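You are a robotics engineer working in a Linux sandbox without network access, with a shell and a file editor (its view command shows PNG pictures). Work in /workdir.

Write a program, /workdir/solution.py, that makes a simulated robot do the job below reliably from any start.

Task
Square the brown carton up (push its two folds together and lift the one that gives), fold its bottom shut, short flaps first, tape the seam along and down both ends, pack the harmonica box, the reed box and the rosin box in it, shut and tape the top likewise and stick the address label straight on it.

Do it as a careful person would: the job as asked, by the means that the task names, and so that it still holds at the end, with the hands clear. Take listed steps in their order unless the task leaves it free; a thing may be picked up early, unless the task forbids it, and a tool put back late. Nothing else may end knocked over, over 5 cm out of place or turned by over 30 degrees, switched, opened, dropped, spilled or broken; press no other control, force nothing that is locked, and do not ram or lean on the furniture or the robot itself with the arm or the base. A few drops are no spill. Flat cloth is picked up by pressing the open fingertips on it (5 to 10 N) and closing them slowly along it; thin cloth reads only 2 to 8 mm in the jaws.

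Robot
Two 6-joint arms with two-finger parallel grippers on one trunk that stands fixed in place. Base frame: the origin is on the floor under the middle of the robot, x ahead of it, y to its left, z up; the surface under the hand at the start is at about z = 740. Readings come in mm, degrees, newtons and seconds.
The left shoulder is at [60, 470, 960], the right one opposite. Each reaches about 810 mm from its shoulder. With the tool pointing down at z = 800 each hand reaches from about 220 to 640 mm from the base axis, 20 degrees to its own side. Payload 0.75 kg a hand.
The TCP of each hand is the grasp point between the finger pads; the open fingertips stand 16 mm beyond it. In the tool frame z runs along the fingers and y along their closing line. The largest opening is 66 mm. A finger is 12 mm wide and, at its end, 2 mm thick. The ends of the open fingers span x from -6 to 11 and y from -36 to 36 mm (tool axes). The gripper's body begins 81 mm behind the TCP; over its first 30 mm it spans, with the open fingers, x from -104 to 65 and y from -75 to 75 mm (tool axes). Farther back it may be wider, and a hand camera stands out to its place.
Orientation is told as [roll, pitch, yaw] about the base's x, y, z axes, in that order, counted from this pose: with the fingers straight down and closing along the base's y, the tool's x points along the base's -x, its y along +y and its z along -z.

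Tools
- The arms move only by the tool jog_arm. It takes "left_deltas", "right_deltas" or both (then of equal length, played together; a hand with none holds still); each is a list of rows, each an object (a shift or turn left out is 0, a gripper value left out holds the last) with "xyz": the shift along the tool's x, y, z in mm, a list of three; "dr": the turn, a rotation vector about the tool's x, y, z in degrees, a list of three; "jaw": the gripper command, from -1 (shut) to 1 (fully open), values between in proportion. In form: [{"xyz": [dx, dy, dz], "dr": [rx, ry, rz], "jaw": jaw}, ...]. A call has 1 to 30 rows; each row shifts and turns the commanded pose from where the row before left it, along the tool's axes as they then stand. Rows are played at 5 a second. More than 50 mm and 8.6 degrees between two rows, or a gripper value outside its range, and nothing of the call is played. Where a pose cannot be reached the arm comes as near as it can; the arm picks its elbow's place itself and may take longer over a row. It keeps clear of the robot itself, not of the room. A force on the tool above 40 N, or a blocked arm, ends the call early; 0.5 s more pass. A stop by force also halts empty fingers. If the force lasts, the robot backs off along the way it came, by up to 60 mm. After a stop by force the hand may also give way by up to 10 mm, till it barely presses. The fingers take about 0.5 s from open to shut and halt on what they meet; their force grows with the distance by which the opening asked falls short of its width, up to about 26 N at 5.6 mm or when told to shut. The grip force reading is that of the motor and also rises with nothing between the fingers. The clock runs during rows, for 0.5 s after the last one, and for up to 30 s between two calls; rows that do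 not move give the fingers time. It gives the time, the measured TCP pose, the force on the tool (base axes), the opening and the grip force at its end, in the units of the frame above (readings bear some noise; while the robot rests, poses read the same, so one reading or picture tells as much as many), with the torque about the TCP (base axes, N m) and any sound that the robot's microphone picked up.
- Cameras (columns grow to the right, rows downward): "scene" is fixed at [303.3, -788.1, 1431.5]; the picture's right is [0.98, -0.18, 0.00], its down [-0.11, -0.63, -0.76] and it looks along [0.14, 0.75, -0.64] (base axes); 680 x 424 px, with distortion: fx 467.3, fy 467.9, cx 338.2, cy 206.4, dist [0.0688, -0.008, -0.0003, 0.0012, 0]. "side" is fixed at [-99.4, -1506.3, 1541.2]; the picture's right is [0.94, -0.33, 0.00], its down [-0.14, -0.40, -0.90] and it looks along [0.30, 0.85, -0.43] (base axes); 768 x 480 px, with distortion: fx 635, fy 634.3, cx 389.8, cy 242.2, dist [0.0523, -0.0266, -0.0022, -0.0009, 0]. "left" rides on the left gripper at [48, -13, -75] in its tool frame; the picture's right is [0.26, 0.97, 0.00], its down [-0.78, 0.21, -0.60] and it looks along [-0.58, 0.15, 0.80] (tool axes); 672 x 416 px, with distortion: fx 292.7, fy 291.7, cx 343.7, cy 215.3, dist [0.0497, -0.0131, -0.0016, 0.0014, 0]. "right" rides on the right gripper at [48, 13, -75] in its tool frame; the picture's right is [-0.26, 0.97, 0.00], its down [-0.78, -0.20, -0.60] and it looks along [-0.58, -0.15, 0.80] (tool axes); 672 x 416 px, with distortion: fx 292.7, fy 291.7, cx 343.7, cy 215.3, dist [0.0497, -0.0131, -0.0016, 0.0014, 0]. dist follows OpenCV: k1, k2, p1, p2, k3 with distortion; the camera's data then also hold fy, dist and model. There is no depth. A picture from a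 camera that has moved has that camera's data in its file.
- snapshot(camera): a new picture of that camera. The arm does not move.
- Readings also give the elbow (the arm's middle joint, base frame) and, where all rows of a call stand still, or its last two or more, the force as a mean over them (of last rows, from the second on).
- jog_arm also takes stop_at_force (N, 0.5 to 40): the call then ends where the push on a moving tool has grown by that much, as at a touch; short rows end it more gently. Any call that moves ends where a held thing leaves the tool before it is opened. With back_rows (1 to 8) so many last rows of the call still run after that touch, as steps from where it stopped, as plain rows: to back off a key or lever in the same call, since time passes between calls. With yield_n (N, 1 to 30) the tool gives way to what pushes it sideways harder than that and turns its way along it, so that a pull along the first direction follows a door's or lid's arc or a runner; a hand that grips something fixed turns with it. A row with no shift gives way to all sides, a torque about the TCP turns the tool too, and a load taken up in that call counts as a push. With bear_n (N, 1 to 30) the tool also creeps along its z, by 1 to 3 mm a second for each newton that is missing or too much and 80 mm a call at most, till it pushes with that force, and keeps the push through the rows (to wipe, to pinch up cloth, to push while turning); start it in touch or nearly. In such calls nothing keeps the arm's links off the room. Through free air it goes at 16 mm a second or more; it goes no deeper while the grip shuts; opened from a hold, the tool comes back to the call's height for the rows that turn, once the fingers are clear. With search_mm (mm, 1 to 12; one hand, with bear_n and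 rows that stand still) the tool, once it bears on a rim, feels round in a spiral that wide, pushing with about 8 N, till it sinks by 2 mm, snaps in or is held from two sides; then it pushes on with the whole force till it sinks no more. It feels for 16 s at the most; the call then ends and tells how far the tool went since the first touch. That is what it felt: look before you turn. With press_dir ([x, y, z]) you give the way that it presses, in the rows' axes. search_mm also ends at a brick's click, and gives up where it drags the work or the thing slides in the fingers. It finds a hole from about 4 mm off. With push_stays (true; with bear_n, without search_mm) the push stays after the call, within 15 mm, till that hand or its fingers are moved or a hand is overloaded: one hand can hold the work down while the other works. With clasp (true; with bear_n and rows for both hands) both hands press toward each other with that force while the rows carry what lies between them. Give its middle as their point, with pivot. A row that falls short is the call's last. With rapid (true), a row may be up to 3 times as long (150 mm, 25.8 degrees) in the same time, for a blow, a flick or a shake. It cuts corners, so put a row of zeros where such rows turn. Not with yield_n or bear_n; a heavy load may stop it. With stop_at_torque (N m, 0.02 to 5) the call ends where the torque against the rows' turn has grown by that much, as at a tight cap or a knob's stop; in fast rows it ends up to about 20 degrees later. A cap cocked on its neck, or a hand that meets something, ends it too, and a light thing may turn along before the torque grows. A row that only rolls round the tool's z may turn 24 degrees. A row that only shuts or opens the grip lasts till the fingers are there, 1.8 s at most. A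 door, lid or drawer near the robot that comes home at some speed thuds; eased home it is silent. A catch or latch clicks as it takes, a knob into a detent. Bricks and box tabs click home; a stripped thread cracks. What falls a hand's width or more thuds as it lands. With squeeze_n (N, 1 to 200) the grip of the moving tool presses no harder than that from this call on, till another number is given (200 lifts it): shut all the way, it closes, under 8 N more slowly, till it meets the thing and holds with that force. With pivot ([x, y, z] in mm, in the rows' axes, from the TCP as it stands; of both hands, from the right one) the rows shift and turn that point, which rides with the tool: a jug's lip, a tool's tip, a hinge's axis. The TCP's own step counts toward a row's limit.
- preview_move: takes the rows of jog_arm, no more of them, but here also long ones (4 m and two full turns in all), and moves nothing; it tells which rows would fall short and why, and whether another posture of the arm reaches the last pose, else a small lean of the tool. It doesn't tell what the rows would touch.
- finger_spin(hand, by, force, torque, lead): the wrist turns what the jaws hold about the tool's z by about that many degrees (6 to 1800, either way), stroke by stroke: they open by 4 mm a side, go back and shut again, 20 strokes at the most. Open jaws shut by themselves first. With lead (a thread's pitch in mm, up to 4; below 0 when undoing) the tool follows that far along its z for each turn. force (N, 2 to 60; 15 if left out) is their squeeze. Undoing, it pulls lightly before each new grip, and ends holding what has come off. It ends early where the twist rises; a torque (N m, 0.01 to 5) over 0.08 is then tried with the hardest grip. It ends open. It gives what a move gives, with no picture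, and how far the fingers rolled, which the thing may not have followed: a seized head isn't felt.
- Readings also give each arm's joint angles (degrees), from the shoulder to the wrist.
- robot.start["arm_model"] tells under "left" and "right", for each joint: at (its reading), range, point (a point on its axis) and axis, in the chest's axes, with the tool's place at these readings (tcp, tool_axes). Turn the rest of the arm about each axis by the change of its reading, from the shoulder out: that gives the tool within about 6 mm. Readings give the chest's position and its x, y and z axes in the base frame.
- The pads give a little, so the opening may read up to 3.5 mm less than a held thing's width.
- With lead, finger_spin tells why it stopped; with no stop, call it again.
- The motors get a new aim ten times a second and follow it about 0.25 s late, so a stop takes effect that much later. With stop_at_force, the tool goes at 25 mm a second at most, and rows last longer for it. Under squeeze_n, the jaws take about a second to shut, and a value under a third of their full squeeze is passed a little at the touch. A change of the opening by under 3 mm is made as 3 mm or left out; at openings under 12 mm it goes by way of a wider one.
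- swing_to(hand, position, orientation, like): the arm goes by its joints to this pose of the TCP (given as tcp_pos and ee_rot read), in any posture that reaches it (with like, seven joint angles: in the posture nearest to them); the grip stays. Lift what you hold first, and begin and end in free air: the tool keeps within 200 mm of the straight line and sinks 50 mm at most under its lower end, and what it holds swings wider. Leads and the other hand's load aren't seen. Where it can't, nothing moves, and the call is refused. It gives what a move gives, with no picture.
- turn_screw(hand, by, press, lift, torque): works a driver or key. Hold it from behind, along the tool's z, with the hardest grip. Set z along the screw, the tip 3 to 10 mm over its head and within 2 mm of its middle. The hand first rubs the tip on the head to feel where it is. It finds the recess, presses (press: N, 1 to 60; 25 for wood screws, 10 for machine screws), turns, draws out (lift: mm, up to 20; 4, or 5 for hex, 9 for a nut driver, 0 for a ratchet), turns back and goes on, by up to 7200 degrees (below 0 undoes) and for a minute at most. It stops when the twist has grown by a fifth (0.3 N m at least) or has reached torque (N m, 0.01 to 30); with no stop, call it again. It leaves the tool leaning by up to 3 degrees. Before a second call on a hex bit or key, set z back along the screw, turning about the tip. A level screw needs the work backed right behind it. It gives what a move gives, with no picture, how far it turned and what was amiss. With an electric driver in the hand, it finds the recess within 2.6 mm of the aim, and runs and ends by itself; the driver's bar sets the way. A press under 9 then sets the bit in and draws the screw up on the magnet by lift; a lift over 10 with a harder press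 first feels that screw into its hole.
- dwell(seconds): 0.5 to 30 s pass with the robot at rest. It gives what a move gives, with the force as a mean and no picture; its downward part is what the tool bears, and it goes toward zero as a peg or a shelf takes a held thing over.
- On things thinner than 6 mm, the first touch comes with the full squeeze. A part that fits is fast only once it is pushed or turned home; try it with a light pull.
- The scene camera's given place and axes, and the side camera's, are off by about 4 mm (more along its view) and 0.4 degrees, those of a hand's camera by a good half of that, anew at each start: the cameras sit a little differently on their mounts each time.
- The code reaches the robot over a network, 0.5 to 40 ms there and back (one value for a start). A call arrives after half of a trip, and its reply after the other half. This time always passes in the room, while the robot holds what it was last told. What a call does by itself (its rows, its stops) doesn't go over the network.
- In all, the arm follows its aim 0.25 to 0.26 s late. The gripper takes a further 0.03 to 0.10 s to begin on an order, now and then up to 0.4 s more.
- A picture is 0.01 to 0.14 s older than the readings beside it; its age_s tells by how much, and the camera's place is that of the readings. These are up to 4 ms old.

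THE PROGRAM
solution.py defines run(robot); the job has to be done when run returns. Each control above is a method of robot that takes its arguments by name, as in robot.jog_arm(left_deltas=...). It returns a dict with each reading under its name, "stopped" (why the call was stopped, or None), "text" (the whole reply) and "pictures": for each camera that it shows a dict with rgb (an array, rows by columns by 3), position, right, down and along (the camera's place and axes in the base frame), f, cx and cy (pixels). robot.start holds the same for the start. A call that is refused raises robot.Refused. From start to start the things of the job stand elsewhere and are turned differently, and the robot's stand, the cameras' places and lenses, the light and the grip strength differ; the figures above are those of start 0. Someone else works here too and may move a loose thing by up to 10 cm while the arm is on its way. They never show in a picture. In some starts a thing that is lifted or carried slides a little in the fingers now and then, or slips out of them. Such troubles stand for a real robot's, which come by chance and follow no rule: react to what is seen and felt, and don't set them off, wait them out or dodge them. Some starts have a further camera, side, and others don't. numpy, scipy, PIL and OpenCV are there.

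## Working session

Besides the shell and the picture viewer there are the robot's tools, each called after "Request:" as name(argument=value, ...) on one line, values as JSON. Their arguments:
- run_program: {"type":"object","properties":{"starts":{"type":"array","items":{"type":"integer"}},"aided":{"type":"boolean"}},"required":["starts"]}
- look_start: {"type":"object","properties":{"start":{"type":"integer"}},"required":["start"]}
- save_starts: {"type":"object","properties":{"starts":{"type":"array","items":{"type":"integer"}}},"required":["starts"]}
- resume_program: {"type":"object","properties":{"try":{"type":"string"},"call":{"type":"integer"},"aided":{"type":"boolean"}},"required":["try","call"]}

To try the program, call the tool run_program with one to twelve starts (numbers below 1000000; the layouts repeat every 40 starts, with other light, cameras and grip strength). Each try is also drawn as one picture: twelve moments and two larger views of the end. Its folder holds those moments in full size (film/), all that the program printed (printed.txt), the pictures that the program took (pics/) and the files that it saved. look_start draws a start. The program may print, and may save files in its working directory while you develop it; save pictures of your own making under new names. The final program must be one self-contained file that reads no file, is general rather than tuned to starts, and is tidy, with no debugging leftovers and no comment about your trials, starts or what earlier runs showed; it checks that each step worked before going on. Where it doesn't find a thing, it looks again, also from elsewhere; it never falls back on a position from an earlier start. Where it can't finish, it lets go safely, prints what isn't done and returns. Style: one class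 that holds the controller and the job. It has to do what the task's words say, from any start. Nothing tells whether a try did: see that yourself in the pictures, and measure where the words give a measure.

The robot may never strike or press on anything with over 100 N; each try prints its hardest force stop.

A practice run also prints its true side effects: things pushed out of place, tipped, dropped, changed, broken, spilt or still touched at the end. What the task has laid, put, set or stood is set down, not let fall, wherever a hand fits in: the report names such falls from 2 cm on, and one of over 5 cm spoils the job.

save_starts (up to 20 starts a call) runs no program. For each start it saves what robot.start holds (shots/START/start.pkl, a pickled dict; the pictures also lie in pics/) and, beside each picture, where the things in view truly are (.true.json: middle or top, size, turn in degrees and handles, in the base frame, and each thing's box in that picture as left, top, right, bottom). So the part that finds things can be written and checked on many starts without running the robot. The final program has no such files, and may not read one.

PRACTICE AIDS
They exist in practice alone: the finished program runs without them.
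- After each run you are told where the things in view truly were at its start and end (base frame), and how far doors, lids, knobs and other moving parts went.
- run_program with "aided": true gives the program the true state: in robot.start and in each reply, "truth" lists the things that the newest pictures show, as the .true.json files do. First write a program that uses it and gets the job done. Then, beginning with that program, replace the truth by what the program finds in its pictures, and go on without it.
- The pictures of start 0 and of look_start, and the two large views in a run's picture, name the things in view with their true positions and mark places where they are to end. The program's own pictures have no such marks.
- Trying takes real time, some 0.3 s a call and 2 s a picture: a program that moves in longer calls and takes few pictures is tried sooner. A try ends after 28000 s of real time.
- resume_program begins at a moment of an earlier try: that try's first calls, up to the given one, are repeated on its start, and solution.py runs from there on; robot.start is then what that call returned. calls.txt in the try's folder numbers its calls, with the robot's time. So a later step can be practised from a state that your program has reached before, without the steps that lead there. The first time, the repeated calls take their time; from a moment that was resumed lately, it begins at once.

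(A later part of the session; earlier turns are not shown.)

```bash
cd /workdir; ls work work/src; wc -l work/src/*.py work/dev.py work/dry.py
```

```text
work:
__pycache__
base.py
bot.py
bot_old.py
build.sh
c1.png
c2.png
c3.png
cal1.py
cal2.py
cal3.py
cal4.py
cal5.py
cal6.py
case.py
design.py
dev.py
dev_v1.py
dry.py
dryall
ed.py
edge.py
film.py
geo.pkl
gunx.py
lay.py
lay2.py
lay3.py
layouts.pkl
lg
m1.png
m2.png
maps.py
mont.py
pic.py
rect.py
sag.py
sec
see.py
sq.py
src
src_v1
src_v2
src_v3
surv_0.pkl
surv_10.pkl
surv_14.pkl
surv_19.pkl
surv_2.pkl
surv_20.pkl
surv_21.pkl
surv_25.pkl
surv_36.pkl
surv_39.pkl
surv_6.pkl
surv_8.pkl
t1.py
top40.py
tr.py
trk.py
views.pkl

work/src:
00_head.py
10_geom.py
11_moves.py
12_shapes.py
20_ctl.py
30_see.py
35_survey.py
40_plan.py
50_square.py
52_stand.py
55_clasp.py
58_pack.py
60_fold.py
70_tape.py
80_label.py
90_job.py
    52 work/src/00_head.py
   238 work/src/10_geom.py
   101 work/src/11_moves.py
   153 work/src/12_shapes.py
   311 work/src/20_ctl.py
   127 work/src/30_see.py
   163 work/src/35_survey.py
   139 work/src/40_plan.py
    67 work/src/50_square.py
    34 work/src/52_stand.py
    61 work/src/55_clasp.py
   137 work/src/58_pack.py
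    92 work/src/60_fold.py
    95 work/src/70_tape.py
    99 work/src/80_label.py
   116 work/src/90_job.py
   144 work/dev.py
    25 work/dry.py
  2154 total
```

```bash
cd /workdir/work/src; cat 00_head.py 10_geom.py 11_moves.py
```

```text
"""Squares a flat carton, tapes its bottom, packs three boxes, tapes its top and labels it."""
import contextlib
import itertools
import math
import re
from types import SimpleNamespace

import cv2
import numpy as np
from scipy.sparse.csgraph import dijkstra
from scipy.spatial.transform import Rotation

JOB = ("square the carton", "fold the short bottom flaps", "tape the bottom", "turn the carton over", "pack the reed box",
       "pack the harmonica box", "pack the rosin box", "fold the short top flaps", "tape the top", "lay the label on",
       "press the label down")
# Lengths are in mm, angles in degrees. A pose is a pair (position, axes as columns).
TABLE = 740.0
LEFT, RIGHT = HANDS = ("left", "right")
SIDE = {LEFT: -1, RIGHT: 1}
SHOULDER = {LEFT: np.array([60.0, 470, 960]), RIGHT: np.array([60.0, -470, 960])}
UPPER_ARM, FOREARM, HAND, ELBOW_OFFSET = 305.9, 300.0, 199.8, 11.31
LIMITS = np.array([[-175.0, 175], [-104, 70], [2, 178], [-175, 175], [-105, 126], [-175, 175]])
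FRICTION_LAG = np.array([0.27, 0.5, 0.48, 0.15, 0.15, 0.33])
SOFTNESS = np.array([0.8, 0.32, 0.31, 0.7, 0.4, 2.5])  # degrees that a joint gives for each N m
FLANGE = np.array([[0.0, 0, 1], [0, 1, 0], [-1, 0, 0]])
DOWN = np.diag([-1.0, 1, -1])
UP = np.array([0.0, 0, 1])
ORIGIN = np.zeros(3), np.eye(3)
OPENING = 66.0
# Half sizes of the squared carton: along its seam, across it, up its walls and up to the edges of its open flaps.
LENGTH, BREADTH, WALL, TALL = 123.5, 88.5, 50.5, 137.0
UPRIGHT = 102.5  # the height of its walls' tops when it stands on its shut bottom
ITEMS = {"reed box": (85, 52, 26), "harmonica box": (115, 40, 30), "rosin box": (55, 45, 28)}
ITEM_COLOURS = {"reed box": "yellow", "harmonica box": "red", "rosin box": "green"}
# The tape gun in its own frame, x from its handle to its nose: its roller's middle, and all of it as balls.
ROLLER = np.array([141.5, -49.5, 0])
GUN = np.array([(x, -16.5, 0, 19) for x in (-140, -110, -80)] + [(38, 9.5, 0, 58), (100, -30, 0, 32), (141.5, -49.5, 0, 27)])
GUN_BOXES = (((-84, -16.5, -7), (138, 24, 44)), ((38, 9.5, 0), (104, 104, 54)), ((118, -28, 0), (72, 68, 58)))
FEEDER_BOXES = (((27, 0, -38), (122, 122, 76)), ((-44, 0, 0), (28, 78, 4)))  # in the label's frame
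# Colours, after division by the table's: the direction and the length of (red - green, green - blue).
HUES = {"brown": (50, 0.3), "red": (8, 0.65), "yellow": (76, 0.75), "green": (142, 0.42), "blue": (237, 0.43)}
CELL = 6
GRID = np.stack(np.meshgrid(np.arange(100.0, 860, CELL), np.arange(-800.0, 560, CELL), indexing="ij"), axis=2)
# How far an arm's joints and shoulder may be off their readings, and the places and axes of fixed and hand cameras.
ARM_SPREAD = np.array([0.8, 0.3, 0.35, 2.5, 1.5, 2.6, 4, 1.2, 1.6])
SKEW_SPREAD = np.array([[4, 4, 8, 0.4, 0.4, 0.4], [1.6, 1.6, 3.5, 0.2, 0.2, 0.15]])
# Joint angles: at rest, and those from which the hand cameras survey the table with the wrists turned in many ways.
REST = np.array([0.0, -30, 115, 0, 70, 0])
SURVEY = {LEFT: ((72, 18, 71, -38, 67, -122), (71, 30, 49, -51, 104, -137), (51, 20, 97, 98, 28, 14), (37, 46, 42, 42, 90, -33),
                 (13, 21, 92, 84, 62, 101), (-7, 8, 88, 51, 99, 29), (-6, -16, 116, 42, 56, 131)),
          RIGHT: ((67, 34, 58, -24, 101, 100), (76, 7, 104, -54, 86, -85), (56, -5, 140, -74, 62, -67), (-18, 12, 130, 71, 88, -11),
                  (-48, -1, 97, 53, 90, 103), (-57, -27, 134, 56, 61, 91), (-35, -23, 108, -1, 77, -139))}


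def vec(*values):
    return np.array(values, float)


def unit(v):
    return np.asarray(v, float) / np.linalg.norm(v)


def sin(angle):
    return math.sin(math.radians(angle))


def cos(angle):
    return math.cos(math.radians(angle))


def wrap(angle, period=360):
    return (angle + period / 2) % period - period / 2


def heading(v):
    return math.degrees(math.atan2(v[1], v[0]))


def rx(a):
    return np.array([[1, 0, 0], [0, cos(a), -sin(a)], [0, sin(a), cos(a)]])


def ry(a):
    return np.array([[cos(a), 0, sin(a)], [0, 1, 0], [-sin(a), 0, cos(a)]])


def rz(a):
    return np.array([[cos(a), -sin(a), 0], [sin(a), cos(a), 0], [0, 0, 1]])


def turn(rotvec):
    return cv2.Rodrigues(np.radians(np.asarray(rotvec, float)))[0]


def turn_between(a, b):
    """The rotation vector that takes axes a to axes b, told in a."""
    return np.degrees(Rotation.from_matrix(a.T @ b).as_rotvec())


def lean(azimuth, tilt, roll=0):
    """Tool axes that point down, leaned by tilt toward azimuth and rolled about the fingers."""
    return rz(azimuth) @ ry(-tilt) @ DOWN @ rz(roll)


def tip_at(point, axes):
    """The pose that puts the shut fingertips over a point, their lowest corner at its height."""
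    low = min(axes[2] @ vec(x, y, 16) for x in (-5, 9) for y in (-2, 2))
    middle = axes @ vec(2, 0, 16)
    return np.asarray(point, float) - vec(middle[0], middle[1], low), axes


def touching(point, axes, toward):
    """The pose in which the shut fingertips, coming toward a face, meet it at a point."""
    corner = vec(2, 0, 16) + np.clip(5 * axes.T @ toward, -1, 1) * (7, 2, 0)
    return point - axes @ corner, axes


def give(hand, q, force, point):
    """How far the soft joints turn under a force on a point of the tool."""
    (tcp, axes), elbow, wrist, joints = linkage(hand, q)
    levers = tcp + axes @ point - np.array([SHOULDER[hand]] * 2 + [elbow] + [wrist] * 3)
    return SOFTNESS * np.sum(np.cross(levers / 1000, force) * joints, axis=1)


def pressing(hand, pose, force, point=(0, 0, 16)):
    """The pose to aim at so that the soft arm, held at this pose, pushes with this force at a point of the tool."""
    for q in inverse(hand, pose):
        return forward(hand, q + give(hand, q, force, point))
    return pose


def shifted(pose, by):
    return pose[0] + by, pose[1]


def backed(pose, by):
    """The pose drawn back along the fingers."""
    return shifted(pose, -by * pose[1][:, 2])


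def placed(frame, pose):
    """A pose that is told in a frame, in the frame's own terms."""
    return frame[0] + frame[1] @ pose[0], frame[1] @ pose[1]


def seen_from(frame, pose):
    """A pose as it is told in a frame."""
    return (pose[0] - frame[0]) @ frame[1], frame[1].T @ pose[1]


def camera_pose(picture):
    axes = np.column_stack([picture["right"], picture["down"], picture["along"]])
    return vec(*picture["position"]), Rotation.from_matrix(axes).as_matrix()


def linkage(hand, q):
    """TCP pose, elbow, wrist and the axes of the six joints."""
    s = SIDE[hand]
    waist = rz(s * q[0])
    elbow = SHOULDER[hand] + UPPER_ARM * (waist @ ry(q[1] + ELBOW_OFFSET))[:, 2]
    fore = waist @ ry(q[1] + q[2] - 90)
    wrist = elbow + FOREARM * fore[:, 0]
    bent = fore @ rx(s * q[3]) @ ry(q[4])
    axes = bent @ rx(s * q[5]) @ FLANGE
    joints = [s * UP, waist[:, 1], waist[:, 1], s * fore[:, 0], bent[:, 1], s * bent[:, 0]]
    return (wrist + HAND * axes[:, 2], axes), elbow, wrist, joints


def forward(hand, q):
    return linkage(hand, q)[0]


def inverse(hand, pose):
    """The joint angles, within their limits, that reach a pose: none, one or two sets."""
    s = SIDE[hand]
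    w = pose[0] - HAND * pose[1][:, 2] - SHOULDER[hand]
    reach, out = np.linalg.norm(w), math.hypot(w[0], w[1])
    if not 120 < reach < UPPER_ARM + FOREARM - 1:
        return []
    upper = math.degrees(math.atan2(out, w[2])
                         - math.acos((UPPER_ARM ** 2 + reach ** 2 - FOREARM ** 2) / (2 * UPPER_ARM * reach)))
    slope = math.degrees(math.atan2(UPPER_ARM * cos(upper) - w[2], out - UPPER_ARM * sin(upper)))
    m = (rz(heading(w)) @ ry(slope)).T @ pose[1] @ FLANGE.T
    bend = math.degrees(math.acos(min(1, max(-1, m[0, 0]))))
    first, last = heading((-m[2, 0], m[1, 0])), heading((m[0, 2], m[0, 1]))
    arm = (s * heading(w), upper - ELBOW_OFFSET, slope + 90 - upper + ELBOW_OFFSET)
    both = (vec(*arm, s * first, bend, s * last), vec(*arm, s * wrap(first + 180), -bend, s * wrap(last + 180)))
    return [q for q in both if slack(q) >= 0]


def slack(q):
    """How far the joints are from their limits."""
    return min((q - LIMITS[:, 0]).min(), (LIMITS[:, 1] - q).min())


def legs(a, b):
    """The way between two sets of joint angles, split so that the forearm doesn't roll while the wrist is straight."""
    if a[4] * b[4] >= 0:
        return [(a, b)]
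    straight = a + (b - a) * a[4] / (a[4] - b[4])
    first, last = (straight + (end - straight) * min(1, 12 / abs(end[4])) * (1, 1, 1, 0, 1, 1) for end in (a, b))
    return [(a, first), (first, last), (last, b)]


def strides(hand, a, b):
    """Joint angles from a to b in steps that fit a row."""
    tcps = np.array([forward(hand, q)[0] for q in np.linspace(a, b, 5)])
    d = np.abs(b - a)
    n = math.ceil(max(4 * np.linalg.norm(np.diff(tcps, axis=0), axis=1).max() / 35,
                      (d[0] + abs((b - a)[1:3].sum()) + d[3:].sum()) / 8, d.max() / 7, 1))
    return list(np.linspace(a, b, n + 1)[1:])


def sag(hand, q):
    """How far the arm's own weight bends each of its soft joints."""
    (tcp, axes), elbow, wrist, joints = linkage(hand, q)
    mass = tcp - axes @ vec(30, 0, 100)
    arms = [(elbow + wrist + mass) / 3 - SHOULDER[hand], (wrist + mass) / 2 - elbow] + [mass - wrist] * 3
    levers = [(j[1] * a[0] - j[0] * a[1]) / 1000 for j, a in zip(joints[1:], arms)]
    return vec(0, *levers) * (0, 3.0, 2.1, 4.5, 2.2, 2.5)


def distance(a, b):
    """The least distance between two sets of balls (x, y, z, radius)."""
    return (np.linalg.norm(a[:, None, :3] - b[:, :3], axis=2) - a[:, 3:] - b[:, 3]).min()


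def part(ways, first, last=None):
    return {hand: poses[first:last] for hand, poses in ways.items()}


def block(middle, size, yaw=0):
    """An obstacle, which is a list of upright boxes."""
    return [(vec(*middle), rz(yaw), vec(*size) / 2)]


def blocks(frame, *boxes):
    """An obstacle made of boxes (middle, size) that are told in a frame."""
    return [(frame[0] + frame[1] @ middle, frame[1], vec(*size) / 2) for middle, size in boxes]


def room_between(balls, boxes):
    """The least distance between balls (x, y, z, radius) and boxes."""
    if not boxes:
        return math.inf
    middles, axes, halves = (np.array(parts) for parts in zip(*boxes))
    out = np.abs((balls[:, :3] - middles[:, None]) @ axes) - halves[:, None]
    return (np.linalg.norm(np.maximum(out, 0), axis=2) + np.minimum(out.max(axis=2), 0) - balls[:, 3]).min()


def carried(frame, balls):
    """Balls that are told in a frame, in the frame's own terms."""
    return np.column_stack([frame[0] + balls[:, :3] @ frame[1].T, balls[:, 3]])


def level(x, y, z, yaw):
    return vec(x, y, z), rz(yaw)


def yaw_of(frame):
    return heading(frame[1][:, 0])


def between(start, end, count):
    """So many frames from start to end, both included."""
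    return [(start[0] + share * (end[0] - start[0]), start[1] @ turn(share * turn_between(start[1], end[1])))
            for share in np.linspace(0, 1, count)]


def apart(a, b):
    """How far two frames are from each other on the table, and by how much they are turned."""
    return vec(np.linalg.norm((a[0] - b[0])[:2]), abs(wrap(yaw_of(a) - yaw_of(b))))


def lattice(xs, ys, zs, radius=4):
    return np.array([(*p, radius) for p in itertools.product(xs, ys, zs)], float)


def rim_of(length, breadth, heights):
    """Points round a rectangle of these half sizes, as balls."""
    xs, ys = (np.linspace(-half, half, int(half / 14) + 2) for half in (length, breadth))
    return np.vstack([lattice(xs, ys[[0, -1]], heights, 0), lattice(xs[[0, -1]], ys, heights, 0)])


# The gripper as balls (x, y, z, radius) in the tool frame.
GRIPPER = np.vstack([
    lattice((-16, 16), np.linspace(-72, 72, 7), (-77, -96)), lattice((-113, -88, -64), (-20, 20), (-97, -134)),
    lattice((48, 62), (-28, 0, 28), (-74, -89)), lattice((-24, 26), (-26, 26), (-48,)),
    lattice((-8,), (0,), (-112,), 34), lattice((0,), (0,), (-145, -175, -205), 37)])
FINGER = np.array([(2, 1, 10, 6), (2, 5, -6, 11), (2, 11, -26, 17)], float)
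# The right hand's poses in the gun's frame.
TAPING_GRASP = vec(-38, -16.5, -3), lean(0, 45, 180)
MOVING_GRASPS = [(vec(-38, -16.5, -3), lean(0, tilt, roll)) for tilt, roll in ((33, 0), (45, 180), (20, 0), (45, 0), (33, 180))]


def taping(top, grasp, force=5):
    """The right hand's poses for a strip of tape: up the right end, to the seam's middle, on down the left end, and for
    the cut. Each is told by the roller's x along the seam and z over the flaps, the gun's pitch and the push."""
    def rolling(x, z, pitch, along=0, down=0):
        axes = ry(pitch) @ rx(90)
        pose = placed(placed(top, (vec(x, 0, z) - axes @ ROLLER, axes)), grasp)
        return pressing(RIGHT, pose, top[1] @ vec(along, 0, -down), (ROLLER - grasp[0]) @ grasp[1])

    end = LENGTH + 11
    stretches = ([(end + 30, -47, 88), (end, -47, 88), (end, -47, 88, -force), (end, -5, 88, -force)],
                 [(end, 4, 86, -2.5), (end - 7, 15, 84), (LENGTH - 12, 14, 80, 0, 3), (LENGTH - 25, 14, 80, 0, 7), (5, 14, 80, 0, 7)],
                 [(20 - LENGTH, 14, 66, 0, 7), (-LENGTH - 4, 13, 56, 0, 3), (-end - 9, 6, 45), (-end - 7, -6, 36),
                  (-end, -10, 32, force), (-end, -48, 32, force)],
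                 [(-end - 2, -48, 48), (-end - 10, -48, 66), (-end - 60, -40, 70), (-end - 60, 50, 70)])
    return [[rolling(*step) for step in steps] for steps in stretches]


# ---- The hands' poses for squaring, told from the flat carton's left fold: x along it, y away from the carton

LEFT_FOLD = level(-205, 0, 0, 90)
TUBE = level(-85, 0, BREADTH, 0)  # the squared carton's middle, told from the flat one's
SHIFT = 45  # how far the opening carton is slid to the right, away from the left hand


def stop(roll, push=0.35, slid=0, back=0, up=0):
    """The left fingertips on the table against the left fold."""
    return tip_at((-14 * push, 2 - 10 * push - slid + back, up - 4), lean(-85, 33 + slid / 3.5, roll))


def poke(angle, push, back=0, up=0):
    """The right fingertips' corner against the right fold, which is raised by angle."""
    tool = lean(np.interp(angle, (10, 45), (65, 80)), np.interp(angle, (10, 50), (40, 45)))
    return tip_at((-6 * push, -240 - 171 * cos(angle) + 26 * push * cos(angle / 2) - back,
                   171 * sin(angle) - 26 * push * sin(angle / 2) + up - 0.5), tool)


def fork(roll, angle, slid=0, push=0.35, back=0, up=0):
    """The open right fingers astride the raised fold."""
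    tool = lean(90, 18, roll)
    lower = vec(0, -240 - slid - 170 * cos(angle) - 3 * sin(angle) + 20 * cos(max(angle, 72)) / sin(max(angle, 72)),
                170 * sin(angle) - 14)
    upright = np.interp(angle, (70, 82), (0, 1))
    press = (1 - upright) * 26 * push * vec(-0.2, cos(angle / 2), -0.35 * sin(angle / 2)) + upright * vec(0, 1, -7)
    return lower + press + vec(0, 33 * cos(18) - back, 33 * sin(18) + up) - tool @ vec(2, 0, 16), tool


def stopping(roll):
    return [stop(roll, 0, 0, 12, 40), stop(roll, 0, 0, 12, 4), stop(roll, 0, SHIFT, 0, 4)]


def poking():
    return [poke(0, 0, 12, 70), poke(0, 0, 10), poke(30, 0), poke(65, 0)]


def forking(roll, angle=14):
    return [fork(roll, angle, 0, 0, 30, 70), fork(roll, angle, 0, 0, 25, 8), fork(roll, 45), fork(roll, 70),
            fork(roll, 70, SHIFT), fork(roll, 100, SHIFT), fork(roll, 138, SHIFT)]


DRAG_HOLDS = list(itertools.product((0, 13), (0, 90, -90, 180)))  # the pads only grip if the fingers stand this steeply


# ---- The left hand's poses on the carton's flaps and on the label

def on_tube(box, along, tilt, roll, back=0):
    """Pinching a long flap of the open tube by its free edge; box is the tube's middle, with z toward that end."""
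    tool = lean(0, tilt, roll)
    flap = placed(box, (vec(0, BREADTH - 2, WALL), rx(-8)))
    return placed(flap, (vec(along, 0, TALL - WALL - 11) - back * tool[:, 2], tool))


TUBE_HOLDS = [(*spot, roll) for spot in ((-55, 50), (-70, 40), (-70, 30), (-85, 50)) for roll in (0, 180)]


def on_flap(top, side, angle, tilt, roll, back=0):
    """Pinching the near (-1) or the far (1) long flap, which is turned in by angle: by its left edge, or steeply from above."""
    flap = placed(top, (vec(0, side * (BREADTH - 1.75), 0), rx(side * angle)))
    if tilt < 55:
        return placed(flap, backed((vec(-70, 0, 74), lean(0, tilt, roll)), back))
    return placed(flap, (vec(-LENGTH + 14 - back, 0, 64), lean(0, tilt, roll)))


def on_label(label, pinch, tilt, back=0, up=0):
    """Pinching the label: pinch is the fingertips' x and y on it, the way that they point, and the hand's roll."""
    x, y, azimuth, roll = pinch
    tool = lean(azimuth, tilt, roll)
    return placed(label, (vec(x, y, up) - back * rz(azimuth)[:, 0] - tool @ vec(2, 0, 16), tool))


def peeling(label, pinch, tilt):
    return [on_label(label, pinch, tilt, *step) for step in ((34, 25), (24, 0), (0, 0), (0, 30), (24, 100))]


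def laying(top, pinch, side):
    label = placed(top, level(0, 43 * side, 0, 0))
    return [on_label(label, pinch, 60, *step) for step in ((0, 120), (0, 100), (0, 12), (0, 8), (40, 8), (70, 90))]
```

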